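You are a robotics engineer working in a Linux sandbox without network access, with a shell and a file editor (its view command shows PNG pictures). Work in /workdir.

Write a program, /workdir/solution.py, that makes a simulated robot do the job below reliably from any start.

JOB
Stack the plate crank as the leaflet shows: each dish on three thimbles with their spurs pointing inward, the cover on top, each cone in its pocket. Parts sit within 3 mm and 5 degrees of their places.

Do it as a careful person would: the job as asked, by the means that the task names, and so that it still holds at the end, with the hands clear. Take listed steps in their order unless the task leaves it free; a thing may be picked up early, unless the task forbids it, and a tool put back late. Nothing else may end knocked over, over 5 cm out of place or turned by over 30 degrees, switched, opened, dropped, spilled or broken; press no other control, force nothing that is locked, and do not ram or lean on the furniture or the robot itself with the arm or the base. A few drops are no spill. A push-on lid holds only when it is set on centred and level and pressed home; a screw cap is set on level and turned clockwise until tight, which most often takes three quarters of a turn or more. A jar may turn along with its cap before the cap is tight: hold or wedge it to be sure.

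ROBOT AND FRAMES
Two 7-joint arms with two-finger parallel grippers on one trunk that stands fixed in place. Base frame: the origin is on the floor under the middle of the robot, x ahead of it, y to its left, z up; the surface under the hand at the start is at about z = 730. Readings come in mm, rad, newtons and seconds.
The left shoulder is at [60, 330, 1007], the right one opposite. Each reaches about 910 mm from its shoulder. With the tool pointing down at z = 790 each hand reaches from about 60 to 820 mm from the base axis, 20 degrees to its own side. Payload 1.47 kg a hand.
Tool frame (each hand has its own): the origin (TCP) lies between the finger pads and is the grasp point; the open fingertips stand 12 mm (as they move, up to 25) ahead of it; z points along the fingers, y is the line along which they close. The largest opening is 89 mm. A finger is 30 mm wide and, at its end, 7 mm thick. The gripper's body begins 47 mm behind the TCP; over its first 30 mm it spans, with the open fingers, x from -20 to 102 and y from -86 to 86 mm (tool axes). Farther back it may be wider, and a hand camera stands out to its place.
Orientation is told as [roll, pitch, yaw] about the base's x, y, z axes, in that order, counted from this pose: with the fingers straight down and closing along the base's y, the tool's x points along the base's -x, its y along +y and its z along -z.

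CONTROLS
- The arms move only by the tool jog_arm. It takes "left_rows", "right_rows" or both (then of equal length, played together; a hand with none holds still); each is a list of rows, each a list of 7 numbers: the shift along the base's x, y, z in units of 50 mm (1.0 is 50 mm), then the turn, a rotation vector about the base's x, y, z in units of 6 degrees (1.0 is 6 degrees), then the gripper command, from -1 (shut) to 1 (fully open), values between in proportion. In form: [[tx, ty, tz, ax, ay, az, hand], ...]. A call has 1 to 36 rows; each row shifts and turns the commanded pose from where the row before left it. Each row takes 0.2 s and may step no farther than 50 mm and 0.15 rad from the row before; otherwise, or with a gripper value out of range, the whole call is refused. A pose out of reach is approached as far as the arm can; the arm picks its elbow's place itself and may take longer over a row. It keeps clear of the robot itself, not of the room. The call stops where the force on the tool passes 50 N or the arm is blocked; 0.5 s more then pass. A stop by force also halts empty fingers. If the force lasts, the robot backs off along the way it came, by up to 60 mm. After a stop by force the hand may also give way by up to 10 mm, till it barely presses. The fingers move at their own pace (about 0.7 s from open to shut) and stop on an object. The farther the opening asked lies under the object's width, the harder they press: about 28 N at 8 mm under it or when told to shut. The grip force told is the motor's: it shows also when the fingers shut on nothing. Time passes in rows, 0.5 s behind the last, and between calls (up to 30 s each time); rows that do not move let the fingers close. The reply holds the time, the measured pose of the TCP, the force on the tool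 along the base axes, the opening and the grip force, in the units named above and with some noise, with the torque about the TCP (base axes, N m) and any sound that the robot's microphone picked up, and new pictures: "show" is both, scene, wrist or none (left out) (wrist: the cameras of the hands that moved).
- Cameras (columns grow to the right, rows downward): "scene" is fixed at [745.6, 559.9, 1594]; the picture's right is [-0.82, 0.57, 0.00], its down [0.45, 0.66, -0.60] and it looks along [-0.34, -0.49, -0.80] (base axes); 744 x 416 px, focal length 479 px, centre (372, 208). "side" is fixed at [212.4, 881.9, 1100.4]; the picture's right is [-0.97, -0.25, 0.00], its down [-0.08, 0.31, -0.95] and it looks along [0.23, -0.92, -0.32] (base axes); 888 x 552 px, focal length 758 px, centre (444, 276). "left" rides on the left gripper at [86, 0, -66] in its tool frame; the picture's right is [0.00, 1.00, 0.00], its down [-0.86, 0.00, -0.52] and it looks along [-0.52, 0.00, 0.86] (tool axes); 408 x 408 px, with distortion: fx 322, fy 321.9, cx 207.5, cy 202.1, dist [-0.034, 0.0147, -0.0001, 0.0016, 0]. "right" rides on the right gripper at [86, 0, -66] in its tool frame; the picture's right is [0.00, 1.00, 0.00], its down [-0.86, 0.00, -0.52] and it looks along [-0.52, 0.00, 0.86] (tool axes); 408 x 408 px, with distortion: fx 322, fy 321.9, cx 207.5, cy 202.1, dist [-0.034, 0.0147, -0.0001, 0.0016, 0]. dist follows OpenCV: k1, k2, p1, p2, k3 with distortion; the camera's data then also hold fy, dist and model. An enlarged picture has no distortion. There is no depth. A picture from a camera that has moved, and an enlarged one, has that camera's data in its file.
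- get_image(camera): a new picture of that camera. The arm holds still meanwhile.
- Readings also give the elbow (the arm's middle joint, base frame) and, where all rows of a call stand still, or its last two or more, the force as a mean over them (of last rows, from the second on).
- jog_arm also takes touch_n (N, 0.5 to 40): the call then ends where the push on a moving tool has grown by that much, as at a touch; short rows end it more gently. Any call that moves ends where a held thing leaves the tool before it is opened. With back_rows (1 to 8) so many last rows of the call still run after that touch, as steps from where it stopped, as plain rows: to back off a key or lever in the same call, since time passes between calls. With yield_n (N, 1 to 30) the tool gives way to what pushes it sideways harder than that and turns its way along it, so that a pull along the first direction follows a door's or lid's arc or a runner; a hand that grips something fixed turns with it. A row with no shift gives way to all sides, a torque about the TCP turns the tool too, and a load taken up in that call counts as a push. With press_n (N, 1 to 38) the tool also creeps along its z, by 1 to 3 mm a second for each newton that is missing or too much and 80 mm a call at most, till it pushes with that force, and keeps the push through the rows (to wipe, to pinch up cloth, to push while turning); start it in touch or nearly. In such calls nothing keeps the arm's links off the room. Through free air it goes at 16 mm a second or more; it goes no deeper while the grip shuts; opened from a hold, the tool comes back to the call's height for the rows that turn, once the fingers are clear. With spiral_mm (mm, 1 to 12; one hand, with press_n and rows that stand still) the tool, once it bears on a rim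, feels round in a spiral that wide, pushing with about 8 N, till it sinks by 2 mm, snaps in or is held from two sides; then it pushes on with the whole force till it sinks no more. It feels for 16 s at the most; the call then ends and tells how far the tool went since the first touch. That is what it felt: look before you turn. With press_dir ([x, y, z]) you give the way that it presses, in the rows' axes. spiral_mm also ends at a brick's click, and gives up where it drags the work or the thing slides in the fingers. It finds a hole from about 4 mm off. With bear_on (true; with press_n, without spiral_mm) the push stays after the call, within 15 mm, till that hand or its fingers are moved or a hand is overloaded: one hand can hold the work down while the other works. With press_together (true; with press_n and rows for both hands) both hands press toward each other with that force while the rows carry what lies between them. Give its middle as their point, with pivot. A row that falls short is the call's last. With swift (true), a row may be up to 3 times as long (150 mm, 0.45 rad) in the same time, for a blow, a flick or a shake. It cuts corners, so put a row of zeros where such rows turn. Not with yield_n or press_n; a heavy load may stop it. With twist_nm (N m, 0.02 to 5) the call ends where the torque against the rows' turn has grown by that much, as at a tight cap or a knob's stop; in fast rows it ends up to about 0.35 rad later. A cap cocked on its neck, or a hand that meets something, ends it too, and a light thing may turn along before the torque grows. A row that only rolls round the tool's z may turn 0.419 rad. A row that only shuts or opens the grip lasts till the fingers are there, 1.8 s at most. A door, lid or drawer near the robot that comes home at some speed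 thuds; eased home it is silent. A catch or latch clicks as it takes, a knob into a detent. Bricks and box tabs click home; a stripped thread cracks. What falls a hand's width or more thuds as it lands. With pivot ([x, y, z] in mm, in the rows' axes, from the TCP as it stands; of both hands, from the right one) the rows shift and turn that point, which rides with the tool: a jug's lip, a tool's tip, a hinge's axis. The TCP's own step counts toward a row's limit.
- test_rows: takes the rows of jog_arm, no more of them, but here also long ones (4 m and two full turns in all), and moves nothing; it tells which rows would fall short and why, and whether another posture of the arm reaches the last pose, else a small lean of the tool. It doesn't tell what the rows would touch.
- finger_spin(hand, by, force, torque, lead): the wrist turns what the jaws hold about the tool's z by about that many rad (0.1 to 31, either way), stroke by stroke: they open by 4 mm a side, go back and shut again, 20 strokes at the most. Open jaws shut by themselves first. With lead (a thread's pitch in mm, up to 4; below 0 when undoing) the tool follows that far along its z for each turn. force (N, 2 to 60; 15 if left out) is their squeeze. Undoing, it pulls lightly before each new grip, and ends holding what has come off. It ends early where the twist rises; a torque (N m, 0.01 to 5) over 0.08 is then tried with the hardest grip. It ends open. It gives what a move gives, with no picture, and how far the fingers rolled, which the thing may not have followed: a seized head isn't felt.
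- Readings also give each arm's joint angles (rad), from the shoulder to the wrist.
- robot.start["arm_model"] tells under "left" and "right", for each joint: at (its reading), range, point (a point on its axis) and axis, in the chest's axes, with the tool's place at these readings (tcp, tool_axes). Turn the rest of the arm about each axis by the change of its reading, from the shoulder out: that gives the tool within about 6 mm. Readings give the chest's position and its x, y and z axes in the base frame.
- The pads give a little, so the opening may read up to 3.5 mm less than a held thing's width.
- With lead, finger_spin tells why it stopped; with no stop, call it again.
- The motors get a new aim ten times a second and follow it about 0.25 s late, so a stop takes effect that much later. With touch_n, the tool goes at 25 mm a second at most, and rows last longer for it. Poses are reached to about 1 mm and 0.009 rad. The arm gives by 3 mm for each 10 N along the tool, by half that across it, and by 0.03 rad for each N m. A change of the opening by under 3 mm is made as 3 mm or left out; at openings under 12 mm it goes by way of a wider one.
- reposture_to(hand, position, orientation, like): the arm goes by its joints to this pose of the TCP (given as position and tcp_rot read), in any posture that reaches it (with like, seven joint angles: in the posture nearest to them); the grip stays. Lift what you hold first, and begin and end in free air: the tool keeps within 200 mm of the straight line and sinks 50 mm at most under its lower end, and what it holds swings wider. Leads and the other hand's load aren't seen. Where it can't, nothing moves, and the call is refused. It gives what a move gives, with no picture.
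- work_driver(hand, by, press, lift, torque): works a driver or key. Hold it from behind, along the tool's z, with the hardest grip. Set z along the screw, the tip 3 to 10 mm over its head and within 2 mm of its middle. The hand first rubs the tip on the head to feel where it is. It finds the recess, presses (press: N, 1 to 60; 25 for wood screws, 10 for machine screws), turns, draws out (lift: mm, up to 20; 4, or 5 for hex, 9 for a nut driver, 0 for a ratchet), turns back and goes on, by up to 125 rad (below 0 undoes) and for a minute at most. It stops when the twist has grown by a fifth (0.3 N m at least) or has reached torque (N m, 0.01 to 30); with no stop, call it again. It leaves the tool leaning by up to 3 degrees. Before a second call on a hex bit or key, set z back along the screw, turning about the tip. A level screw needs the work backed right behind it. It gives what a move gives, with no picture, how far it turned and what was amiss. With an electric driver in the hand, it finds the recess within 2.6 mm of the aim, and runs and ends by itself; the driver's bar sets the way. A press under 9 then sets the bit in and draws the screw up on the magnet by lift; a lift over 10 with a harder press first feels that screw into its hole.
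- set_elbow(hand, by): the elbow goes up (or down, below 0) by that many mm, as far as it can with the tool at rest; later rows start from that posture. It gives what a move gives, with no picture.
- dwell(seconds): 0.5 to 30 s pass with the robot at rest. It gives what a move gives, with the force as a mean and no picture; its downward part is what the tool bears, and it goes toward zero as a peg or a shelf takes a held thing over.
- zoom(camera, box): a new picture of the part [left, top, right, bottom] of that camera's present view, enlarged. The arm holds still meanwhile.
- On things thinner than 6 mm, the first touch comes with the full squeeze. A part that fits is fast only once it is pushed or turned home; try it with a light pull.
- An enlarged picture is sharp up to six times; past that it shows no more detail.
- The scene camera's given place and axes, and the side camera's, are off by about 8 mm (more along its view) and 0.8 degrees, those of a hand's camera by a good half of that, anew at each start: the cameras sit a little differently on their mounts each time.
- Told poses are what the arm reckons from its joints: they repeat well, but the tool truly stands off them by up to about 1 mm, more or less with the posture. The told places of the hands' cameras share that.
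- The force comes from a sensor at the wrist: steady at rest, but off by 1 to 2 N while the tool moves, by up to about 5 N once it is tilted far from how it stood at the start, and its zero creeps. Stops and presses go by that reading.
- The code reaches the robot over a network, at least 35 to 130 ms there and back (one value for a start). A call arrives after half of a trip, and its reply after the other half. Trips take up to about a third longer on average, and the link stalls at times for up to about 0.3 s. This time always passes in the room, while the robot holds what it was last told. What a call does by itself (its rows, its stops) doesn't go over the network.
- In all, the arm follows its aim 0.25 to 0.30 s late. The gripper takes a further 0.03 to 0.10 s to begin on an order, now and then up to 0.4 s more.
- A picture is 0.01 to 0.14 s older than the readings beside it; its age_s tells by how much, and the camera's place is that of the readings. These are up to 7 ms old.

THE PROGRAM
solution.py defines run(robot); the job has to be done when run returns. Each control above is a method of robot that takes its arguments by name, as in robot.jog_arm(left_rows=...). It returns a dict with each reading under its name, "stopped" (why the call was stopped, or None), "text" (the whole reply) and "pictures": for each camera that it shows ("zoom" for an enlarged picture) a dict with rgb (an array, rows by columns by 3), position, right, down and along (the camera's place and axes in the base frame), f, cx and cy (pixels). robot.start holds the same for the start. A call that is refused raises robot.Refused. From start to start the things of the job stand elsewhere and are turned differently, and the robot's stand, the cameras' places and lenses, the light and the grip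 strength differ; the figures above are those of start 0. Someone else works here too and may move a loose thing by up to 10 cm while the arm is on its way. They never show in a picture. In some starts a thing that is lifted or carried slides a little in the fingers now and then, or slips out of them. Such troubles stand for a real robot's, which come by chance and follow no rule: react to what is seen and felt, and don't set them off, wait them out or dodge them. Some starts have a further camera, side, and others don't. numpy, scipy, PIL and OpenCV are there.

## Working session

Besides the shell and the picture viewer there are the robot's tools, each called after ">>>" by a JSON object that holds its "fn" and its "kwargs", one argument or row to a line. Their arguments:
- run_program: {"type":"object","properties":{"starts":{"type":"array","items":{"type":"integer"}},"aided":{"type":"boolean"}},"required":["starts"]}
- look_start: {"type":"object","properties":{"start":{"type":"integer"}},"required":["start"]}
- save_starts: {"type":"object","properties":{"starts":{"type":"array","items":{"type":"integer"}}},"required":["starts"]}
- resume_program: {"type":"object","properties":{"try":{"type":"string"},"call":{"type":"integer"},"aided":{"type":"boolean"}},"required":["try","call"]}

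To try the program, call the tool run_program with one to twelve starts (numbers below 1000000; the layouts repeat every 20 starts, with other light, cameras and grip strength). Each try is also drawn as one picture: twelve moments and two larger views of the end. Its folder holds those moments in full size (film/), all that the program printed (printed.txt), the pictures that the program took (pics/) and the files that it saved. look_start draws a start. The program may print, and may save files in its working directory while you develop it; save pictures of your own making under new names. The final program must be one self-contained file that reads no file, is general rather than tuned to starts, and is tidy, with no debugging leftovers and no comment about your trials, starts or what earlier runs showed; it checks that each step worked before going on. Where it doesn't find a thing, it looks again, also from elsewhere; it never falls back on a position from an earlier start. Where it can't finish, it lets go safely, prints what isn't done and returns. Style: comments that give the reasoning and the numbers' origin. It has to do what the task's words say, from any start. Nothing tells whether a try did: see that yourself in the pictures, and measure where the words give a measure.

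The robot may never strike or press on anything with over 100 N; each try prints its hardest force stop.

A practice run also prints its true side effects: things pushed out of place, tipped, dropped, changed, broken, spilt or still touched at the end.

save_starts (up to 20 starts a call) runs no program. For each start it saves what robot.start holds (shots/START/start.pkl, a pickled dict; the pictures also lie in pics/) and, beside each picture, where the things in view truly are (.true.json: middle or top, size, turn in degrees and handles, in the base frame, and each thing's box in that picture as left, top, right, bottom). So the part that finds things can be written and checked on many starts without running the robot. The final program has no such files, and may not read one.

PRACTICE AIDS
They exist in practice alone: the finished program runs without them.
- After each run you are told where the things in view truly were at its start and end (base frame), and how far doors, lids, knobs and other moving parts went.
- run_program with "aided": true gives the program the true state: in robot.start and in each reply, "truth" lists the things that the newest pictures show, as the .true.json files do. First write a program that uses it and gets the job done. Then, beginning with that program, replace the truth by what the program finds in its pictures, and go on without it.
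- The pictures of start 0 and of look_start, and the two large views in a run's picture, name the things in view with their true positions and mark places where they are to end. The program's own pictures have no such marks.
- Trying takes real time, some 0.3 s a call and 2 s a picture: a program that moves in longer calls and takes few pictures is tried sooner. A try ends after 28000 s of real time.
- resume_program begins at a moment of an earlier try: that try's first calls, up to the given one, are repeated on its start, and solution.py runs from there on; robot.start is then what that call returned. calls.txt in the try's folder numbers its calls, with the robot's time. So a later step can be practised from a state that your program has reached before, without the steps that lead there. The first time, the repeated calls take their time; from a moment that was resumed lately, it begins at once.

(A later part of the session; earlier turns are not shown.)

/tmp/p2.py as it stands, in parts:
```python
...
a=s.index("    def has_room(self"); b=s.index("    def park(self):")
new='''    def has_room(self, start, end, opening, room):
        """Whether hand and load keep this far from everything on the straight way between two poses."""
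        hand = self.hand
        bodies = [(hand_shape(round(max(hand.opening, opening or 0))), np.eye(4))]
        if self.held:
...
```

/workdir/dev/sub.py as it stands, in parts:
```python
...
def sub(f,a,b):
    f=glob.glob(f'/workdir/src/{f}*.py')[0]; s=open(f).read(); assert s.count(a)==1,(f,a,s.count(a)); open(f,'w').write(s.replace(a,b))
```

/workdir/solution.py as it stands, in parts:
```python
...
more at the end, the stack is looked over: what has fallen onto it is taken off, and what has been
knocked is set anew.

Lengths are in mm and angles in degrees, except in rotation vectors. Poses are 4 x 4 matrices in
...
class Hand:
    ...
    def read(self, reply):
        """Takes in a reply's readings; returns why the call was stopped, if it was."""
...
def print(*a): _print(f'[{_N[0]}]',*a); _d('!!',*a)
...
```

```bash
cd /workdir && python3 - <<'E'
exec(open('dev/sub.py').read())
sub('00','''knocked is set anew.
''','''knocked is set anew. If one hand's camera is dazzled, the other hand does all that it can reach.
''')
E
./build.sh final && awk 'length>120' solution.py; grep -n -i "trial\|debug\|todo\|start [0-9]\|earlier run\|truth\|open(" solution.py; python3 -m pyflakes solution.py; cp solution.py /tmp/solution_final4.py; rm -rf /tmp/src_final4; cp -r src /tmp/src_final4; sed -n 1,40p solution.py; cat src/10_geometry.py src/20_models.py
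```

```text
1983 solution.py
"""Stacks the plate crank in the order of its leaflet: four tiers of three thimbles and a dish,
then the cover, then the three cones.

First each hand sweeps its side of the table with its own camera, and ties that camera and its
fingertips to the crank's base. Things are found by matching the edges of solid models with the
edges in the pictures. Then each step goes like this:

1. Choose a hand and a grasp that have room both where the part lies and where it goes. If there
   is none, or the part has fallen over, first stand it in a free spot.
2. Measure the part again from close by, as someone may have moved it, and pick it up.
3. Above its place, measure the part in the fingers and the stack in one picture. The errors of
   arm and camera are then the same for both, and drop out.
4. Lower it till it rests, let go, and check in another picture that it sits within the limits.

A step that fails is tried again, by preference with another grasp. After each mishap, and once
more at the end, the stack is looked over: what has fallen onto it is taken off, and what has been
knocked is set anew. If one hand's camera is dazzled, the other hand does all that it can reach.

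Lengths are in mm and angles in degrees, except in rotation vectors. Poses are 4 x 4 matrices in
the robot's frame unless another is named; "the base" always means the crank's base plate.
"""

import collections
import contextlib
import functools
import itertools

import cv2
import numpy as np
from numpy.linalg import inv, norm
from scipy.fft import fft2, ifft2
from scipy.optimize import least_squares
from scipy.spatial import ConvexHull
from scipy.spatial.transform import Rotation


# ----------------------------------------------------------------------------------------------
# Poses and solid shapes
# ----------------------------------------------------------------------------------------------

# ----------------------------------------------------------------------------------------------
# Poses and solid shapes
# ----------------------------------------------------------------------------------------------

def pose(at=(0, 0, 0), turn=np.eye(3)):
    T = np.eye(4)
    T[:3, :3], T[:3, 3] = turn, at
    return T


def turn_by(vector):
    return cv2.Rodrigues(np.asarray(vector, float))[0]


def nudged(T, step):
    """T shifted by step[:3] and turned about its own origin by step[3:], both in the outer axes."""
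    return pose(T[:3, 3] + step[:3], turn_by(step[3:]) @ T[:3, :3])


def step_between(a, b):
    """The step that nudges pose a into pose b."""
    return np.r_[b[:3, 3] - a[:3, 3], turn_of(b[:3, :3] @ a[:3, :3].T)]


def lifted(T, mm):
    return pose((0, 0, mm)) @ T


def turn_of(matrix):
    return Rotation.from_matrix(matrix[:3, :3]).as_rotvec()


def about(axis, degrees):
    return turn_by(np.eye(3)['xyz'.index(axis)] * np.radians(degrees))


def flat(x=0.0, y=0.0, z=0.0, yaw=0.0):
    """A level pose."""
    return pose((x, y, z), about('z', yaw))


def moved(T, points):
    return np.asarray(points, float) @ T[:3, :3].T + T[:3, 3]


def heading(vector):
    return np.degrees(np.arctan2(vector[1], vector[0]))


def yaw_of(T):
    return heading(T[:2, 0])


def tilt_of(T):
    return np.degrees(np.arccos(np.clip(T[2, 2], -1, 1)))


def wrap(degrees, period=360):
    return (degrees + period / 2) % period - period / 2


def apart(a, b):
    """Distance between two poses as seen from above."""
    return norm(a[:2, 3] - b[:2, 3])


def doubt(across, height, tilt, yaw):
    """How far a pose may be off along and about the x, y and z axes, from mm and degrees."""
    return np.r_[across, across, height, np.radians([tilt, tilt, yaw])]


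def alike(a, b, limits):
    """Whether two poses differ by less than these limits (see doubt)."""
    return bool(np.all(np.abs(step_between(a, b)) < limits))


def ring(radius, z, x=0.0, y=0.0):
    """Corners of a circle, enough of them to keep the chords within 0.05 mm of it."""
    angle = np.linspace(0, 2 * np.pi, 72 if radius > 20 else 36 if radius > 6 else 24, endpoint=False)
    return np.c_[x + radius * np.cos(angle), y + radius * np.sin(angle), np.full(len(angle), z)]


def lathe(profile, x=0.0, y=0.0):
    """A convex solid of revolution from (radius, z) pairs."""
    unit = ring(profile[0][0], 0) / profile[0][0]
    return np.vstack([unit * r + (x, y, z) for r, z in profile])


def mirrored(half, z):
    """A polygon at height z from its (x, y) corners on one side of the x axis."""
    return np.array([(x, y, z) for x, y in half] + [(x, -y, z) for x, y in half[::-1]], float)


def block(xs, ys, zs):
    return np.array(list(itertools.product(xs, ys, zs)), float)


FAR = 25.0      # a wider gap changes no decision, so it isn't worked out


class Shape:
    """A rigid body: convex solids, plus rims (polygons drawn on a face, such as a hole's mouth).

    It keeps sample points every `step` mm along all edges, to be matched with pictures, and the
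    solids' planes, to tell what it hides and how near things come to it. A `hollow` is a shape
    that is cut out of it, where other things have room.
    """

    def __init__(self, solids, rims=(), step=2.0, hollow=None):
        self.hollow = hollow
        edges, planes = [], []
        for corners in solids:
            hull = ConvexHull(corners)
            planes.append(np.unique(hull.equations.round(4), axis=0))
            for face, others in enumerate(hull.neighbors):
                for k, other in enumerate(others):
                    n1, n2 = hull.equations[[face, other], :3]
                    if other > face and n1 @ n2 < 0.9998:
                        # Facets that meet at under 1 degree are one face; at under 20, a round one.
                        edges.append((*corners[np.delete(hull.simplices[face], k)], n1, n2, n1 @ n2 > 0.94))
        for corners, normal in rims:
            edges += [(a, b, normal, normal, False) for a, b in zip(corners, np.roll(corners, 1, axis=0))]
        rows = []
        for a, b, n1, n2, smooth in edges:
            length = norm(b - a)
            count = max(1, round(length / step))
            rows += [(*(a + (b - a) * (i + 0.5) / count), *((b - a) / length), *n1, *n2, smooth, length / count)
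                     for i in range(count)]
        self.planes = np.vstack(planes)
        self.first = np.cumsum([0] + [len(p) for p in planes[:-1]])
        self.corners = np.vstack(solids)
        self.middle = (self.corners.min(0) + self.corners.max(0)) / 2
        self.half = self.corners.max(0) - self.middle
        self.radius = norm(self.corners - self.middle, axis=1).max()
        # Where two solids join flush, the seam is no edge: 0.1 mm past it the face just goes on.
        rows = np.array(rows)
        points, n1, n2 = rows[:, :3], 0.1 * rows[:, 6:9], 0.1 * rows[:, 9:12]
        seam = ((np.minimum(self.depths(points + n1 - n2), self.depths(points + n2 - n1)) < -0.05)
                & (self.depths(points + n1 + n2) > 0))
        rows = rows[~seam]
        self.points, self.tangents, self.n1, self.n2 = np.split(rows[:, :12], 4, axis=1)
        self.smooth, self.lengths = rows[:, 12] > 0, rows[:, 13]

    def depths(self, points):
        """How far each point lies outside the body (a lower bound; below 0 inside it)."""
        outside = np.maximum.reduceat(points @ self.planes[:, :3].T + self.planes[:, 3], self.first, 1).min(1)
        return np.maximum(outside, -self.hollow.depths(points)) if self.hollow else outside

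    def hides(self, points, eye):
        """Which of the points the body hides from the eye (all in the body's frame)."""
        hidden = np.zeros(len(points), bool)
        rays = eye - points
        nearest = np.clip(np.sum((self.middle - points) * rays, 1) / np.sum(rays * rays, 1), 0, 1)
        near = norm(points + nearest[:, None] * rays - self.middle, axis=1) < self.radius
        if near.any():
            # The solids are shrunk by 0.1 mm so that no edge is hidden by its own faces.
            start = points[near] @ self.planes[:, :3].T + self.planes[:, 3] + 0.1
            end = self.planes[:, :3] @ eye + self.planes[:, 3] + 0.1
            # A ray is inside a convex solid from the last plane it enters to the first it leaves.
            cross = start / (start - end + 1e-9)
            enter = np.where(start > 0, np.where(end > 0, 2.0, cross), 0.0)
            leave = np.where((start <= 0) & (end > 0), cross, 1.0)
            hidden[near] = (np.maximum.reduceat(enter, self.first, 1)
                            < np.minimum.reduceat(leave, self.first, 1)).any(1)
        return hidden

    def seen_from(self, eye):
        """Indices of the edge samples that show from the eye: creases, and round faces' outlines."""
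        rays = eye - self.points
        front1, front2 = np.sum(rays * self.n1, 1) > 0, np.sum(rays * self.n2, 1) > 0
        shown = np.flatnonzero(np.where(self.smooth, front1 != front2, front1 | front2))
        return shown[~self.hides(self.points[shown], eye)]

    def gap(self, points):
        """The least distance of the points from the body."""
        near = points[(np.abs(points - self.middle) < self.half + FAR).all(1)]
        return min(FAR, self.depths(near).min()) if len(near) else FAR


def gap_between(a, at_a, b, at_b):
    """Two convex solids that overlap have an edge of one inside the other: try both ways."""
    if norm(moved(at_a, a.middle) - moved(at_b, b.middle)) > a.radius + b.radius + FAR:
        return FAR
    a_in_b = inv(at_b) @ at_a
    return min(b.gap(moved(a_in_b, a.points)), a.gap(moved(inv(a_in_b), b.points)))


# ----------------------------------------------------------------------------------------------
# The kit and the hand. Sizes are measured in close pictures of them; each part's origin is on
# its underside. Small chamfers are left out, as the edge that shows is their outer one.
# ----------------------------------------------------------------------------------------------

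UP = np.array([0.0, 0.0, 1.0])
TABLE_Z, BOARD_Z = 730.0, 742.0     # the parts lie on a 12 mm board on the table
PLATE_TOP = 16.0                    # of the base: the first thimbles and the cones stand here
TIER = 30.0                         # a thimble's height without its peg
SPUR_TOP = 9.0                      # a dish rests this high above its thimbles' undersides
FLOORS = {'base': PLATE_TOP, 'dish': 4.5}       # on which a small part may land
# In the base's frame, whose origin is under the stack's middle and whose +x points to the rack:
COLUMNS = [about('z', a) @ (58.0, 0, 0) for a in (60, 180, 300)]
POCKETS = [(85.0, y, 0.0) for y in (-44, 0, 44)]


def base_shape():
    """A six-sided plate with three pegs for the thimbles, and a rack with three pockets."""
    outline = [(108.2, 80), (31, 90), (-79, 30)]
    solids = [np.vstack([mirrored(outline, 0), mirrored(outline, 14.4)])]
    solids += [lathe([(5.4, PLATE_TOP), (5.4, 21.1), (4.1, 25)], x, y) for x, y, _ in COLUMNS]
    # The rack: a bar before and behind the pockets, and the walls between them.
    heights = (PLATE_TOP, 21.7)
    solids += [block(xs, (-66.2, 66.2), heights) for xs in ((67.8, 76.6), (93.3, 102.2))]
    front = [-66.2] + [y + side * 11.5 for _, y, _ in POCKETS for side in (-1, 1)] + [66.2]
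    back = [-66.2] + [y + side * 6.3 for _, y, _ in POCKETS for side in (-1, 1)] + [66.2]
    solids += [np.vstack([block([93.3], front[k:k + 2], heights), block([76.6], back[k:k + 2], heights)])
               for k in (0, 2, 4, 6)]
    return Shape(solids, step=3)


def sockets(points):
    """Room for a peg at each of these points."""
    return Shape([lathe([(6.3, -10), (6.3, 10)], x, y) for x, y, _ in points], step=60)


def thimble_shape():
    """A drum with a socket below, a peg on top and a spur that points along +x."""
    spur = np.vstack([block([9.6], (-5.5, 5.5), (0.2, SPUR_TOP)), block([29], (-3.05, 3.05), (6, SPUR_TOP))])
    return Shape([lathe([(11, 0), (11, 29)]), lathe([(5.6, TIER), (5.6, 35.5), (4, 39)]), spur],
                 hollow=sockets([(0, 0, 0)]))


def dish_shape():
    """Round, with a 5 mm wall."""
    inside = Shape([lathe([(36, FLOORS['dish']), (40, 8.5), (40, 60)])], step=60)
    return Shape([lathe([(41.3, 0), (45, 3.7), (45, 16.5)])], [(ring(40.1, 16.5), UP)], step=4, hollow=inside)


def cover_shape():
    """A knob, and three arms that end in eyes for the top thimbles' pegs."""
    solids = [lathe([(13.5, 0), (12, 25)])]
    for x, y, _ in COLUMNS:
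        arm = moved(flat(yaw=heading((x, y))), block((8, 48), (-8, 8), (0, 7.2)))
        solids += [lathe([(13, 0), (13, 8)], x, y), arm]
    return Shape(solids, [(ring(6.3, 8, x, y), UP) for x, y, _ in COLUMNS], step=3, hollow=sockets(COLUMNS))


def cone_shape():
    """A trapezoid foot, its wide side toward +x, under a leaning three-sided spire."""
    foot = [(8, 11), (-8, 6)]
    spire = [(-6.3, 0, 15.5), (5.6, 7.05, 15.5), (5.6, -7.05, 15.5), (-1.7, 5.65, 57), (1.5, 7.7, 57), (1.5, 3.6, 57)]
    return Shape([np.vstack([mirrored(foot, 0), mirrored(foot, 15.5)]), np.array(spire)])


def leaflet_shape():
    """An A3 sheet on a stand, leaning back at 60 degrees; the origin is under its lower edge."""
    sheet = moved(pose((0, 0, 6), about('y', -60)), block((0, 297), (-210, 210), [0]))
    return Shape([np.vstack([sheet, sheet * (1, 1, 0)])], step=8)


def fingertips(opening):
    """How far the tips stand ahead of the TCP: the fingers swing back from 25 to 12 mm as they open."""
    return np.interp(opening, (24, 40, 65, 89), (25, 24.3, 20.5, 12))


def finger_solids(opening):
    """Each finger's pad, the rib behind it, and its inner and outer link, in the tool frame."""
    inner, tip, knuckle = opening / 2, fingertips(opening), 54 + 0.37 * opening
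    root, bend = tip - 44, np.interp(opening, (0, 31, 89), (-39, -44, -66))
    one = [block((-15.5, 15.5), (inner, inner + 6.5), (root, tip)),
           block((-9, 9), (inner + 6.5, inner + 13), (root, tip - 10)),
           np.vstack([block((-14, 14), (inner + 1, inner + 13), [root]), block((-14, 14), (15, 42), [-47])]),
           np.vstack([block((-6.5, 6.5), [inner + 13], [root + 2]), block((-6.5, 6.5), [knuckle], (bend, bend - 8)),
                      block((-6.5, 6.5), [45], (-47, bend - 28))])]
    return one + [corners * (1, -1, 1) for corners in one]


@functools.lru_cache(None)
def hand_shape(opening):
    """The gripper in its tool frame: fingers, body, wrist, camera with its stay, and a box opposite."""
    return Shape(finger_solids(opening) + [
        np.vstack([block((-22, 22), (-51, 51), [-47]), block((-37, 37), (-47, 47), [-150])]),
        block((-55, 55), (-55, 55), (-300, -150)),
        np.vstack([block((74, 108), (-16, 16), (-100, -60)), block([36], (-16, 16), (-128, -116))]),
        block((-56, -32), (-17, 17), (-118, -78))], step=4)


SHAPES = {'base': base_shape(), 'thimble': thimble_shape(), 'dish': dish_shape(), 'cover': cover_shape(),
          'cone': cone_shape(), 'leaflet': leaflet_shape(),
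          'table': Shape([block((100, 1000), (-900, 900), (-30, 0))], step=500),
          'board': Shape([block((-170, 170), (-440, 440), (0, BOARD_Z - TABLE_Z))], step=5)}


def on_its_side(kind, azimuth):
    """A part that has fallen over toward this side of itself: its axis along +x, its middle over the origin."""
    down = about('z', azimuth)[:, 0]
    turn = np.array([UP, np.cross(UP, down), -down])
    return pose((-SHAPES[kind].middle[2], 0, (SHAPES[kind].corners @ down).max()), turn)


# The ways in which a part can rest on a flat top; the angles follow from the sizes above. A thimble
# rolls till its spur touches, and a cone lies on any of the four sides of its foot.
UPRIGHT = np.eye(4)
RESTS = {'dish': [UPRIGHT], 'cover': [UPRIGHT],
         'thimble': [UPRIGHT] + [on_its_side('thimble', azimuth) for azimuth in (73.8, -73.8)],
         'cone': [UPRIGHT] + [on_its_side('cone', azimuth) for azimuth in (0, 180, 107.4, -107.4)]}


class Thing:
    """A part or a piece of furniture, and where it is believed to be."""

    def __init__(self, kind, at, colour=None):
        self.kind, self.shape, self.pose, self.colour = kind, SHAPES[kind], at, colour
        self.sure = True                # that it is there at all

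    def __str__(self):
        return f'{self.colour} {self.kind}' if self.colour else self.kind

    def at(self, elsewhere):
        """A copy in another pose."""
        return Thing(self.kind, elsewhere, self.colour)

    @property
    def middle(self):
        return moved(self.pose, self.shape.middle)

    @property
    def corners(self):
        return moved(self.pose, self.shape.corners)

    @property
    def rest(self):
        """The way of resting that is nearest to its pose."""
        return max(RESTS[self.kind], key=lambda rest: rest[2, :3] @ self.pose[2, :3])

    @property
    def spot(self):
        """Where it rests; level, unless it leans on something."""
        return self.pose @ inv(self.rest)

    @property
    def raised(self):
        """Whether it rests on another part; the lowest such place, a dish's floor, is 4.5 mm high."""
        return self.spot[2, 3] > BOARD_Z + 3
python3.13: No module named pyflakes
```

```bash
cd /workdir && python3 - <<'E'
import ast,re
s=open('solution.py').read(); t=ast.parse(s)
names=[n.name for n in ast.walk(t) if isinstance(n,(ast.FunctionDef,ast.ClassDef))]+[x.id for n in t.body if isinstance(n,ast.Assign) for tt in n.targets for x in ast.walk(tt) if isinstance(x,ast.Name)]+[a.asname or a.name for n in t.body if isinstance(n,(ast.Import,ast.ImportFrom)) for a in n.names]
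print([n for n in set(names) if len(re.findall(r'\b'+re.escape(n)+r'\b',s))<2])
E
md5sum solution.py
```

```text
['__str__', 'run']
4c2aa51c281f8da5f4726824a4eb2181  solution.py
```

>>> {"fn": "run_program", "kwargs": {
  "starts": [210,211,212,213,214,215,216,217,218,219]
}}

```text
start 210: the program ran to its end; ended at 805 s after 566 calls; force stops 0; side effects: none; picture: runs/064_start210/film.png
truly, at the start (base frame, mm): crank base middle [367.0, -41.0, 754.0], turned -91.0 degrees; kiln thimble middle [270.0, -215.0, 761.0], turned -25.0 degrees; kiln thimble middle [488.0, -154.0, 761.0], turned 168.0 degrees; kiln thimble middle [442.0, -174.0, 761.0], turned -165.0 degrees; glazed dish middle [267.0, 302.0, 750.0], turned 54.0 degrees; kiln thimble middle [273.0, -274.0, 761.0], turned 105.0 degrees; kiln thimble middle [332.0, -272.0, 761.0], turned 84.0 degrees; kiln thimble middle [470.0, -263.0, 761.0], turned 29.0 degrees; glazed dish middle [418.0, 148.0, 750.0], turned -91.0 degrees; kiln thimble middle [260.0, -365.0, 761.0], turned 28.0 degrees; kiln thimble middle [322.0, -393.0, 761.0], turned 70.0 degrees; kiln thimble middle [558.0, -329.0, 761.0], turned -128.0 degrees; glazed dish middle [293.0, 150.0, 750.0], turned -91.0 degrees; kiln thimble middle [395.0, -299.0, 761.0], turned 2.0 degrees; kiln thimble middle [562.0, -398.0, 761.0], turned -106.0 degrees; kiln thimble middle [433.0, -362.0, 761.0], turned 112.0 degrees
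truly, at the end (base frame, mm): crank base middle [367.0, -41.0, 754.0], turned -91.0 degrees; kiln thimble middle [357.0, 2.0, 777.0], turned -150.0 degrees; kiln thimble middle [430.0, -41.0, 777.0], turned 88.0 degrees; kiln thimble middle [357.0, -83.0, 777.0], turned -31.0 degrees; glazed dish middle [381.0, -41.0, 775.0], turned 96.0 degrees; kiln thimble middle [358.0, 2.0, 807.0], turned -150.0 degrees; kiln thimble middle [357.0, -83.0, 807.0], turned -31.0 degrees; kiln thimble middle [430.0, -42.0, 807.0], turned 89.0 degrees; glazed dish middle [382.0, -41.0, 805.0], turned -18.0 degrees; kiln thimble middle [357.0, -83.0, 867.0], turned -32.0 degrees; kiln thimble middle [431.0, -41.0, 867.0], turned 89.0 degrees; kiln thimble middle [358.0, 2.0, 837.0], turned -150.0 degrees; glazed dish middle [382.0, -42.0, 835.0], turned 148.0 degrees; kiln thimble middle [357.0, -83.0, 837.0], turned -31.0 degrees; kiln thimble middle [359.0, 1.0, 867.0], turned -150.0 degrees; kiln thimble middle [431.0, -42.0, 837.0], turned 89.0 degrees
Trying again: the thimble isn't where it was seen.
The crank is stacked.

start 211: the program ran to its end; ended at 849 s after 567 calls; force stops 0; side effects: none; picture: runs/064_start211/film.png
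truly, at the start (base frame, mm): crank base middle [551.0, -88.0, 754.0], turned 16.0 degrees; kiln thimble middle [444.0, -255.0, 761.0], turned 44.0 degrees; kiln thimble middle [506.0, -250.0, 761.0], turned 133.0 degrees; kiln thimble middle [563.0, -260.0, 761.0], turned -31.0 degrees; glazed dish middle [390.0, 294.0, 750.0], turned 133.0 degrees; kiln thimble middle [400.0, -176.0, 761.0], turned 167.0 degrees; kiln thimble middle [508.0, -323.0, 761.0], turned 144.0 degrees; kiln thimble middle [582.0, -320.0, 761.0], turned 131.0 degrees; glazed dish middle [560.0, 107.0, 750.0], turned -89.0 degrees; kiln thimble middle [460.0, -394.0, 761.0], turned 52.0 degrees; kiln thimble middle [535.0, -400.0, 761.0], turned 11.0 degrees; kiln thimble middle [691.0, -468.0, 761.0], turned -101.0 degrees; glazed dish middle [435.0, 105.0, 750.0], turned -89.0 degrees; kiln thimble middle [387.0, -346.0, 761.0], turned 103.0 degrees; kiln thimble middle [585.0, -412.0, 761.0], turned 127.0 degrees; kiln thimble middle [551.0, -493.0, 761.0], turned 164.0 degrees
truly, at the end (base frame, mm): crank base middle [551.0, -88.0, 754.0], turned 16.0 degrees; kiln thimble middle [594.0, -85.0, 807.0], turned 76.0 degrees; kiln thimble middle [533.0, -27.0, 777.0], turned -164.0 degrees; kiln thimble middle [513.0, -109.0, 777.0], turned -43.0 degrees; glazed dish middle [547.0, -74.0, 775.0], turned -17.0 degrees; kiln thimble middle [594.0, -85.0, 777.0], turned 77.0 degrees; kiln thimble middle [534.0, -27.0, 807.0], turned -163.0 degrees; kiln thimble middle [513.0, -108.0, 807.0], turned -43.0 degrees; glazed dish middle [547.0, -74.0, 805.0], turned 107.0 degrees; kiln thimble middle [514.0, -109.0, 837.0], turned -44.0 degrees; kiln thimble middle [534.0, -27.0, 837.0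], turned -164.0 degrees; kiln thimble middle [513.0, -108.0, 867.0], turned -43.0 degrees; glazed dish middle [547.0, -74.0, 835.0], turned 153.0 degrees; kiln thimble middle [595.0, -85.0, 837.0], turned 76.0 degrees; kiln thimble middle [595.0, -85.0, 867.0], turned 76.0 degrees; kiln thimble middle [534.0, -27.0, 867.0], turned -164.0 degrees
Trying again: the thimble isn't where it was seen.
The crank is stacked.

start 212: the program ran to its end; ended at 794 s after 557 calls; force stops 0; side effects: none; picture: runs/064_start212/film.png
truly, at the start (base frame, mm): crank base middle [336.0, -126.0, 754.0], turned -4.0 degrees; kiln thimble middle [276.0, -296.0, 761.0], turned 95.0 degrees; kiln thimble middle [354.0, -305.0, 761.0], turned -53.0 degrees; kiln thimble middle [447.0, -353.0, 761.0], turned 65.0 degrees; glazed dish middle [292.0, 251.0, 750.0], turned -92.0 degrees; kiln thimble middle [276.0, -369.0, 761.0], turned 106.0 degrees; kiln thimble middle [351.0, -373.0, 761.0], turned -92.0 degrees; kiln thimble middle [463.0, -254.0, 761.0], turned 96.0 degrees; glazed dish middle [543.0, 0.0, 750.0], turned 71.0 degrees; kiln thimble middle [234.0, -441.0, 761.0], turned 12.0 degrees; kiln thimble middle [383.0, -458.0, 761.0], turned 48.0 degrees; kiln thimble middle [462.0, -445.0, 761.0], turned 72.0 degrees; glazed dish middle [334.0, 55.0, 750.0], turned 89.0 degrees; kiln thimble middle [297.0, -527.0, 761.0], turned 49.0 degrees; kiln thimble middle [483.0, -534.0, 761.0], turned 3.0 degrees; kiln thimble middle [562.0, -400.0, 761.0], turned -88.0 degrees
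truly, at the end (base frame, mm): crank base middle [336.0, -126.0, 754.0], turned -4.0 degrees; kiln thimble middle [378.0, -139.0, 777.0], turned 56.0 degrees; kiln thimble middle [294.0, -134.0, 777.0], turned -63.0 degrees; kiln thimble middle [294.0, -134.0, 807.0], turned -64.0 degrees; glazed dish middle [337.0, -112.0, 775.0], turned -126.0 degrees; kiln thimble middle [379.0, -139.0, 807.0], turned 56.0 degrees; kiln thimble middle [341.0, -63.0, 807.0], turned 176.0 degrees; kiln thimble middle [340.0, -63.0, 777.0], turned 176.0 degrees; glazed dish middle [337.0, -113.0, 805.0], turned -21.0 degrees; kiln thimble middle [294.0, -135.0, 867.0], turned -65.0 degrees; kiln thimble middle [378.0, -139.0, 837.0], turned 56.0 degrees; kiln thimble middle [294.0, -134.0, 837.0], turned -64.0 degrees; glazed dish middle [338.0, -112.0, 835.0], turned 159.0 degrees; kiln thimble middle [378.0, -138.0, 867.0], turned 56.0 degrees; kiln thimble middle [341.0, -64.0, 867.0], turned 176.0 degrees; kiln thimble middle [341.0, -64.0, 837.0], turned 176.0 degrees
The crank is stacked.

start 213: the program ran to its end; ended at 838 s after 548 calls; force stops 0; side effects: none; picture: runs/064_start213/film.png
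truly, at the start (base frame, mm): crank base middle [367.0, -135.0, 754.0], turned -90.0 degrees; kiln thimble middle [255.0, -262.0, 761.0], turned 1.0 degrees; kiln thimble middle [339.0, -262.0, 761.0], turned -149.0 degrees; kiln thimble middle [487.0, -146.0, 761.0], turned 178.0 degrees; glazed dish middle [260.0, 266.0, 750.0], turned -134.0 degrees; kiln thimble middle [276.0, -369.0, 761.0], turned 106.0 degrees; kiln thimble middle [433.0, -316.0, 761.0], turned 166.0 degrees; kiln thimble middle [303.0, -317.0, 761.0], turned -52.0 degrees; glazed dish middle [539.0, 40.0, 750.0], turned -111.0 degrees; kiln thimble middle [248.0, -438.0, 761.0], turned 128.0 degrees; kiln thimble middle [534.0, -445.0, 761.0], turned -27.0 degrees; kiln thimble middle [521.0, -523.0, 761.0], turned -173.0 degrees; glazed dish middle [293.0, 30.0, 750.0], turned -62.0 degrees; kiln thimble middle [245.0, -539.0, 761.0], turned 78.0 degrees; kiln thimble middle [313.0, -525.0, 761.0], turned -126.0 degrees; kiln thimble middle [389.0, -469.0, 761.0], turned -109.0 degrees
truly, at the end (base frame, mm): crank base middle [345.0, -113.0, 754.0], turned -88.0 degrees; kiln thimble middle [334.0, -71.0, 777.0], turned -149.0 degrees; kiln thimble middle [408.0, -112.0, 777.0], turned 91.0 degrees; kiln thimble middle [336.0, -156.0, 777.0], turned -29.0 degrees; glazed dish middle [359.0, -113.0, 775.0], turned -146.0 degrees; kiln thimble middle [334.0, -71.0, 807.0], turned -148.0 degrees; kiln thimble middle [336.0, -156.0, 807.0], turned -28.0 degrees; kiln thimble middle [409.0, -112.0, 807.0], turned 92.0 degrees; glazed dish middle [360.0, -112.0, 805.0], turned -35.0 degrees; kiln thimble middle [336.0, -155.0, 837.0], turned -28.0 degrees; kiln thimble middle [334.0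, -71.0, 837.0], turned -148.0 degrees; kiln thimble middle [409.0, -111.0, 867.0], turned 91.0 degrees; glazed dish middle [360.0, -113.0, 835.0], turned -61.0 degrees; kiln thimble middle [335.0, -71.0, 867.0], turned -148.0 degrees; kiln thimble middle [336.0, -156.0, 867.0], turned -28.0 degrees; kiln thimble middle [409.0, -112.0, 837.0], turned 91.0 degrees
The crank is stacked.

start 214: the program ran to its end; ended at 809 s after 542 calls; force stops 0; side effects: none; picture: runs/064_start214/film.png
truly, at the start (base frame, mm): crank base middle [416.0, -35.0, 754.0], turned -90.0 degrees; kiln thimble middle [296.0, -151.0, 761.0], turned 172.0 degrees; kiln thimble middle [403.0, -201.0, 761.0], turned 132.0 degrees; kiln thimble middle [520.0, -203.0, 761.0], turned -40.0 degrees; glazed dish middle [340.0, 285.0, 750.0], turned -90.0 degrees; kiln thimble middle [372.0, -277.0, 761.0], turned -25.0 degrees; kiln thimble middle [512.0, -154.0, 761.0], turned -82.0 degrees; kiln thimble middle [478.0, -273.0, 761.0], turned 130.0 degrees; glazed dish middle [366.0, 152.0, 750.0], turned 52.0 degrees; kiln thimble middle [328.0, -395.0, 761.0], turned -40.0 degrees; kiln thimble middle [613.0, -371.0, 761.0], turned 12.0 degrees; kiln thimble middle [417.0, -354.0, 761.0], turned -36.0 degrees; glazed dish middle [591.0, 79.0, 750.0], turned 95.0 degrees; kiln thimble middle [469.0, -412.0, 761.0], turned 56.0 degrees; kiln thimble middle [409.0, -430.0, 761.0], turned -36.0 degrees; kiln thimble middle [555.0, -367.0, 761.0], turned 95.0 degrees
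truly, at the end (base frame, mm): crank base middle [417.0, -35.0, 754.0], turned -90.0 degrees; kiln thimble middle [407.0, 8.0, 777.0], turned -150.0 degrees; kiln thimble middle [480.0, -35.0, 777.0], turned 91.0 degrees; kiln thimble middle [408.0, -78.0, 807.0], turned -30.0 degrees; glazed dish middle [431.0, -35.0, 775.0], turned -1.0 degrees; kiln thimble middle [407.0, 7.0, 807.0], turned -150.0 degrees; kiln thimble middle [407.0, -78.0, 777.0], turned -30.0 degrees; kiln thimble middle [480.0, -35.0, 807.0], turned 89.0 degrees; glazed dish middle [430.0, -35.0, 805.0], turned 173.0 degrees; kiln thimble middle [407.0, 8.0, 837.0], turned -150.0 degrees; kiln thimble middle [480.0, -35.0, 867.0], turned 90.0 degrees; kiln thimble middle [407.0, -77.0, 837.0], turned -30.0 degrees; glazed dish middle [431.0, -35.0, 835.0], turned 70.0 degrees; kiln thimble middle [407.0, -77.0, 867.0], turned -30.0 degrees; kiln thimble middle [408.0, 7.0, 867.0], turned -150.0 degrees; kiln thimble middle [480.0, -35.0, 837.0], turned 90.0 degrees
The crank is stacked.

start 215: the program ran to its end; ended at 839 s after 563 calls; force stops 0; side effects: none; picture: runs/064_start215/film.png
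truly, at the start (base frame, mm): crank base middle [466.0, -85.0, 754.0], turned -90.0 degrees; kiln thimble middle [352.0, -217.0, 761.0], turned -162.0 degrees; kiln thimble middle [491.0, -212.0, 761.0], turned 167.0 degrees; kiln thimble middle [561.0, -256.0, 761.0], turned 127.0 degrees; glazed dish middle [354.0, 234.0, 750.0], turned 82.0 degrees; kiln thimble middle [424.0, -206.0, 761.0], turned 90.0 degrees; kiln thimble middle [455.0, -324.0, 761.0], turned 143.0 degrees; kiln thimble middle [512.0, -327.0, 761.0], turned -50.0 degrees; glazed dish middle [515.0, 105.0, 750.0], turned -90.0 degrees; kiln thimble middle [508.0, -398.0, 761.0], turned -173.0 degrees; kiln thimble middle [582.0, -350.0, 761.0], turned 144.0 degrees; kiln thimble middle [642.0, -428.0, 761.0], turned -110.0 degrees; glazed dish middle [406.0, 97.0, 750.0], turned -89.0 degrees; kiln thimble middle [370.0, -452.0, 761.0], turned -167.0 degrees; kiln thimble middle [430.0, -478.0, 761.0], turned -9.0 degrees; kiln thimble middle [445.0, -422.0, 761.0], turned -3.0 degrees
truly, at the end (base frame, mm): crank base middle [467.0, -85.0, 754.0], turned -90.0 degrees; kiln thimble middle [457.0, -43.0, 777.0], turned -150.0 degrees; kiln thimble middle [457.0, -128.0, 777.0], turned -30.0 degrees; kiln thimble middle [457.0, -128.0, 807.0], turned -30.0 degrees; glazed dish middle [481.0, -85.0, 775.0], turned 114.0 degrees; kiln thimble middle [530.0, -85.0, 777.0], turned 90.0 degrees; kiln thimble middle [530.0, -86.0, 807.0], turned 90.0 degrees; kiln thimble middle [458.0, -43.0, 807.0], turned -150.0 degrees; glazed dish middle [482.0, -85.0, 805.0], turned -45.0 degrees; kiln thimble middle [530.0, -85.0, 837.0], turned 89.0 degrees; kiln thimble middle [457.0, -127.0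, 837.0], turned -30.0 degrees; kiln thimble middle [457.0, -128.0, 867.0], turned -30.0 degrees; glazed dish middle [482.0, -85.0, 835.0], turned -131.0 degrees; kiln thimble middle [531.0, -86.0, 867.0], turned 89.0 degrees; kiln thimble middle [457.0, -43.0, 867.0], turned -150.0 degrees; kiln thimble middle [457.0, -43.0, 837.0], turned -150.0 degrees
The crank is stacked.

start 216: the program ran to its end; ended at 941 s after 631 calls; force stops 0; side effects: none; picture: runs/064_start216/film.png
truly, at the start (base frame, mm): crank base middle [391.0, 19.0, 754.0], turned 124.0 degrees; kiln thimble middle [270.0, -142.0, 761.0], turned 107.0 degrees; kiln thimble middle [360.0, -145.0, 761.0], turned 132.0 degrees; kiln thimble middle [434.0, -144.0, 761.0], turned 119.0 degrees; glazed dish middle [262.0, 408.0, 750.0], turned -78.0 degrees; kiln thimble middle [283.0, -213.0, 761.0], turned 106.0 degrees; kiln thimble middle [344.0, -221.0, 761.0], turned 113.0 degrees; kiln thimble middle [498.0, -153.0, 761.0], turned -117.0 degrees; glazed dish middle [424.0, 211.0, 750.0], turned -90.0 degrees; kiln thimble middle [283.0, -287.0, 761.0], turned 117.0 degrees; kiln thimble middle [334.0, -313.0, 761.0], turned -15.0 degrees; kiln thimble middle [409.0, -291.0, 761.0], turned 7.0 degrees; glazed dish middle [299.0, 211.0, 750.0], turned -90.0 degrees; kiln thimble middle [299.0, -380.0, 761.0], turned -133.0 degrees; kiln thimble middle [574.0, -280.0, 761.0], turned -105.0 degrees; kiln thimble middle [388.0, -367.0, 761.0], turned -15.0 degrees
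truly, at the end (base frame, mm): crank base middle [391.0, 19.0, 754.0], turned 124.0 degrees; kiln thimble middle [423.0, -10.0, 867.0], turned 65.0 degrees; kiln thimble middle [375.0, 60.0, 777.0], turned -175.0 degrees; kiln thimble middle [339.0, -17.0, 777.0], turned -55.0 degrees; glazed dish middle [379.0, 11.0, 775.0], turned -119.0 degrees; kiln thimble middle [339.0, -16.0, 807.0], turned -55.0 degrees; kiln thimble middle [375.0, 60.0, 807.0], turned -175.0 degrees; kiln thimble middle [423.0, -10.0, 777.0], turned 65.0 degrees; glazed dish middle [379.0, 12.0, 805.0], turned -147.0 degrees; kiln thimble middle [424.0, -10.0, 807.0], turned 64.0 degrees; kiln thimble middle [339.0, -16.0, 837.0], turned -55.0 degrees; kiln thimble middle [375.0, 59.0, 837.0], turned -175.0 degrees; glazed dish middle [379.0, 12.0, 835.0], turned -54.0 degrees; kiln thimble middle [339.0, -17.0, 867.0], turned -55.0 degrees; kiln thimble middle [423.0, -9.0, 837.0], turned 64.0 degrees; kiln thimble middle [375.0, 60.0, 867.0], turned -175.0 degrees
Trying again: the thimble isn't where it was seen.
The crank is stacked.

start 217: the program ran to its end; ended at 868 s after 591 calls; force stops 0; side effects: none; picture: runs/064_start217/film.png
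truly, at the start (base frame, mm): crank base middle [466.0, -35.0, 754.0], turned -90.0 degrees; kiln thimble middle [376.0, -196.0, 761.0], turned 95.0 degrees; kiln thimble middle [455.0, -189.0, 761.0], turned -148.0 degrees; kiln thimble middle [553.0, -213.0, 761.0], turned -105.0 degrees; glazed dish middle [344.0, 335.0, 750.0], turned 11.0 degrees; kiln thimble middle [601.0, -126.0, 761.0], turned -85.0 degrees; kiln thimble middle [455.0, -274.0, 761.0], turned 143.0 degrees; kiln thimble middle [512.0, -276.0, 761.0], turned -163.0 degrees; glazed dish middle [515.0, 155.0, 750.0], turned -90.0 degrees; kiln thimble middle [339.0, -301.0, 761.0], turned -22.0 degrees; kiln thimble middle [467.0, -377.0, 761.0], turned 59.0 degrees; kiln thimble middle [619.0, -445.0, 761.0], turned -88.0 degrees; glazed dish middle [381.0, 150.0, 750.0], turned -111.0 degrees; kiln thimble middle [422.0, -449.0, 761.0], turned 171.0 degrees; kiln thimble middle [670.0, -303.0, 761.0], turned -161.0 degrees; kiln thimble middle [418.0, -347.0, 761.0], turned 173.0 degrees
truly, at the end (base frame, mm): crank base middle [467.0, -35.0, 754.0], turned -90.0 degrees; kiln thimble middle [457.0, 8.0, 777.0], turned -150.0 degrees; kiln thimble middle [457.0, -77.0, 777.0], turned -30.0 degrees; kiln thimble middle [457.0, -77.0, 807.0], turned -29.0 degrees; glazed dish middle [481.0, -35.0, 775.0], turned -37.0 degrees; kiln thimble middle [530.0, -35.0, 777.0], turned 89.0 degrees; kiln thimble middle [531.0, -35.0, 807.0], turned 89.0 degrees; kiln thimble middle [457.0, 7.0, 807.0], turned -151.0 degrees; glazed dish middle [481.0, -36.0, 805.0], turned -44.0 degrees; kiln thimble middle [530.0, -35.0, 837.0], turned 90.0 degrees; kiln thimble middle [456.0, -78.0, 867.0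], turned -30.0 degrees; kiln thimble middle [457.0, 7.0, 867.0], turned -150.0 degrees; glazed dish middle [481.0, -35.0, 835.0], turned 158.0 degrees; kiln thimble middle [530.0, -34.0, 867.0], turned 90.0 degrees; kiln thimble middle [458.0, 7.0, 837.0], turned -150.0 degrees; kiln thimble middle [457.0, -78.0, 837.0], turned -30.0 degrees
Trying again: the thimble isn't where it was seen.
The crank is stacked.

start 218: the program ran to its end; ended at 868 s after 577 calls; force stops 0; side effects: none; picture: runs/064_start218/film.png
truly, at the start (base frame, mm): crank base middle [516.0, 15.0, 754.0], turned -90.0 degrees; kiln thimble middle [398.0, 126.0, 761.0], turned 3.0 degrees; kiln thimble middle [517.0, -206.0, 761.0], turned 133.0 degrees; kiln thimble middle [415.0, -158.0, 761.0], turned 4.0 degrees; glazed dish middle [441.0, 357.0, 750.0], turned -19.0 degrees; kiln thimble middle [648.0, -107.0, 761.0], turned -66.0 degrees; kiln thimble middle [649.0, -8.0, 761.0], turned -77.0 degrees; kiln thimble middle [633.0, -222.0, 761.0], turned 58.0 degrees; glazed dish middle [686.0, 124.0, 750.0], turned 29.0 degrees; kiln thimble middle [410.0, -316.0, 761.0], turned -78.0 degrees; kiln thimble middle [457.0, -248.0, 761.0], turned 105.0 degrees; kiln thimble middle [616.0, -332.0, 761.0], turned 64.0 degrees; glazed dish middle [440.0, 205.0, 750.0], turned -90.0 degrees; kiln thimble middle [625.0, -387.0, 761.0], turned 174.0 degrees; kiln thimble middle [502.0, -365.0, 761.0], turned 115.0 degrees; kiln thimble middle [518.0, -265.0, 761.0], turned 46.0 degrees
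truly, at the end (base frame, mm): crank base middle [517.0, 15.0, 754.0], turned -90.0 degrees; kiln thimble middle [507.0, 58.0, 777.0], turned -150.0 degrees; kiln thimble middle [506.0, -28.0, 807.0], turned -30.0 degrees; kiln thimble middle [580.0, 15.0, 807.0], turned 90.0 degrees; glazed dish middle [531.0, 15.0, 775.0], turned -33.0 degrees; kiln thimble middle [580.0, 15.0, 777.0], turned 90.0 degrees; kiln thimble middle [507.0, -28.0, 777.0], turned -31.0 degrees; kiln thimble middle [507.0, 57.0, 807.0], turned -150.0 degrees; glazed dish middle [531.0, 15.0, 805.0], turned -61.0 degrees; kiln thimble middle [507.0, 57.0, 837.0], turned -150.0 degrees; kiln thimble middle [507.0, -28.0, 837.0], turned -30.0 degrees; kiln thimble middle [508.0, -27.0, 867.0], turned -30.0 degrees; glazed dish middle [531.0, 15.0, 835.0], turned -44.0 degrees; kiln thimble middle [507.0, 58.0, 867.0], turned -150.0 degrees; kiln thimble middle [581.0, 16.0, 867.0], turned 90.0 degrees; kiln thimble middle [580.0, 15.0, 837.0], turned 90.0 degrees
The crank is stacked.

start 219: the program ran to its end; ended at 892 s after 575 calls; force stops 0; side effects: none; picture: runs/064_start219/film.png
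truly, at the start (base frame, mm): crank base middle [369.0, -137.0, 754.0], turned -89.0 degrees; kiln thimble middle [261.0, -317.0, 761.0], turned 126.0 degrees; kiln thimble middle [365.0, -272.0, 761.0], turned -91.0 degrees; kiln thimble middle [421.0, -329.0, 761.0], turned -59.0 degrees; glazed dish middle [308.0, 217.0, 750.0], turned 175.0 degrees; kiln thimble middle [281.0, -372.0, 761.0], turned 107.0 degrees; kiln thimble middle [357.0, -355.0, 761.0], turned 136.0 degrees; kiln thimble middle [470.0, -375.0, 761.0], turned -4.0 degrees; glazed dish middle [416.0, 54.0, 750.0], turned -89.0 degrees; kiln thimble middle [283.0, -446.0, 761.0], turned 118.0 degrees; kiln thimble middle [357.0, -443.0, 761.0], turned 105.0 degrees; kiln thimble middle [469.0, -444.0, 761.0], turned -153.0 degrees; glazed dish middle [293.0, 61.0, 750.0], turned -92.0 degrees; kiln thimble middle [284.0, -519.0, 761.0], turned 129.0 degrees; kiln thimble middle [354.0, -509.0, 761.0], turned 151.0 degrees; kiln thimble middle [458.0, -524.0, 761.0], turned -169.0 degrees
truly, at the end (base frame, mm): crank base middle [369.0, -137.0, 754.0], turned -89.0 degrees; kiln thimble middle [360.0, -94.0, 777.0], turned -149.0 degrees; kiln thimble middle [360.0, -179.0, 777.0], turned -30.0 degrees; kiln thimble middle [433.0, -136.0, 777.0], turned 90.0 degrees; glazed dish middle [383.0, -136.0, 775.0], turned 57.0 degrees; kiln thimble middle [433.0, -136.0, 807.0], turned 91.0 degrees; kiln thimble middle [360.0, -179.0, 807.0], turned -29.0 degrees; kiln thimble middle [360.0, -94.0, 807.0], turned -150.0 degrees; glazed dish middle [384.0, -136.0, 805.0], turned -59.0 degrees; kiln thimble middle [360.0, -93.0, 837.0], turned -150.0 degrees; kiln thimble middle [359.0,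 -178.0, 837.0], turned -29.0 degrees; kiln thimble middle [433.0, -135.0, 837.0], turned 90.0 degrees; glazed dish middle [384.0, -136.0, 835.0], turned -123.0 degrees; kiln thimble middle [360.0, -94.0, 867.0], turned -149.0 degrees; kiln thimble middle [360.0, -178.0, 867.0], turned -29.0 degrees; kiln thimble middle [433.0, -135.0, 867.0], turned 90.0 degrees
Trying again: the thimble isn't where it was seen.
The crank is stacked.
```

```bash
cd /workdir && cat dev/ends.py && python3 dev/ends.py runs/064_* && ls runs/064_start210 runs/064_start210/film | head -40; ls runs/064_start210/pics | tail -5
```

```text
"""last three views of each run, two runs a row"""
import sys, glob, cv2, numpy as np
T=[]
for r in sys.argv[1:]:
    for f in sorted(glob.glob(f'{r}/pics/*_zoom.png'), key=lambda f: int(f.split('/')[-1].split('_')[0]))[-3:]:
        im = cv2.resize(cv2.imread(f), (330, 330), interpolation=cv2.INTER_AREA)
        cv2.putText(im, r.split('/')[-1], (4, 16), 0, 0.5, (0, 255, 255), 1); T.append(im)
while len(T)%6: T.append(T[0]*0)
cv2.imwrite('pics/a.png', np.vstack([np.hstack(T[i:i+6]) for i in range(0,len(T),6)]))
runs/064_start210:
calls.txt
film
film.png
pics
printed.txt
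solution.py

runs/064_start210/film:
00_0s.png
01_39s.png
02_63s.png
03_100s.png
04_151s.png
05_191s.png
06_269s.png
07_336s.png
08_467s.png
09_640s.png
10_712s.png
11_805s.png
608_zoom.png
610_zoom.json
610_zoom.png
612_zoom.json
612_zoom.png
```

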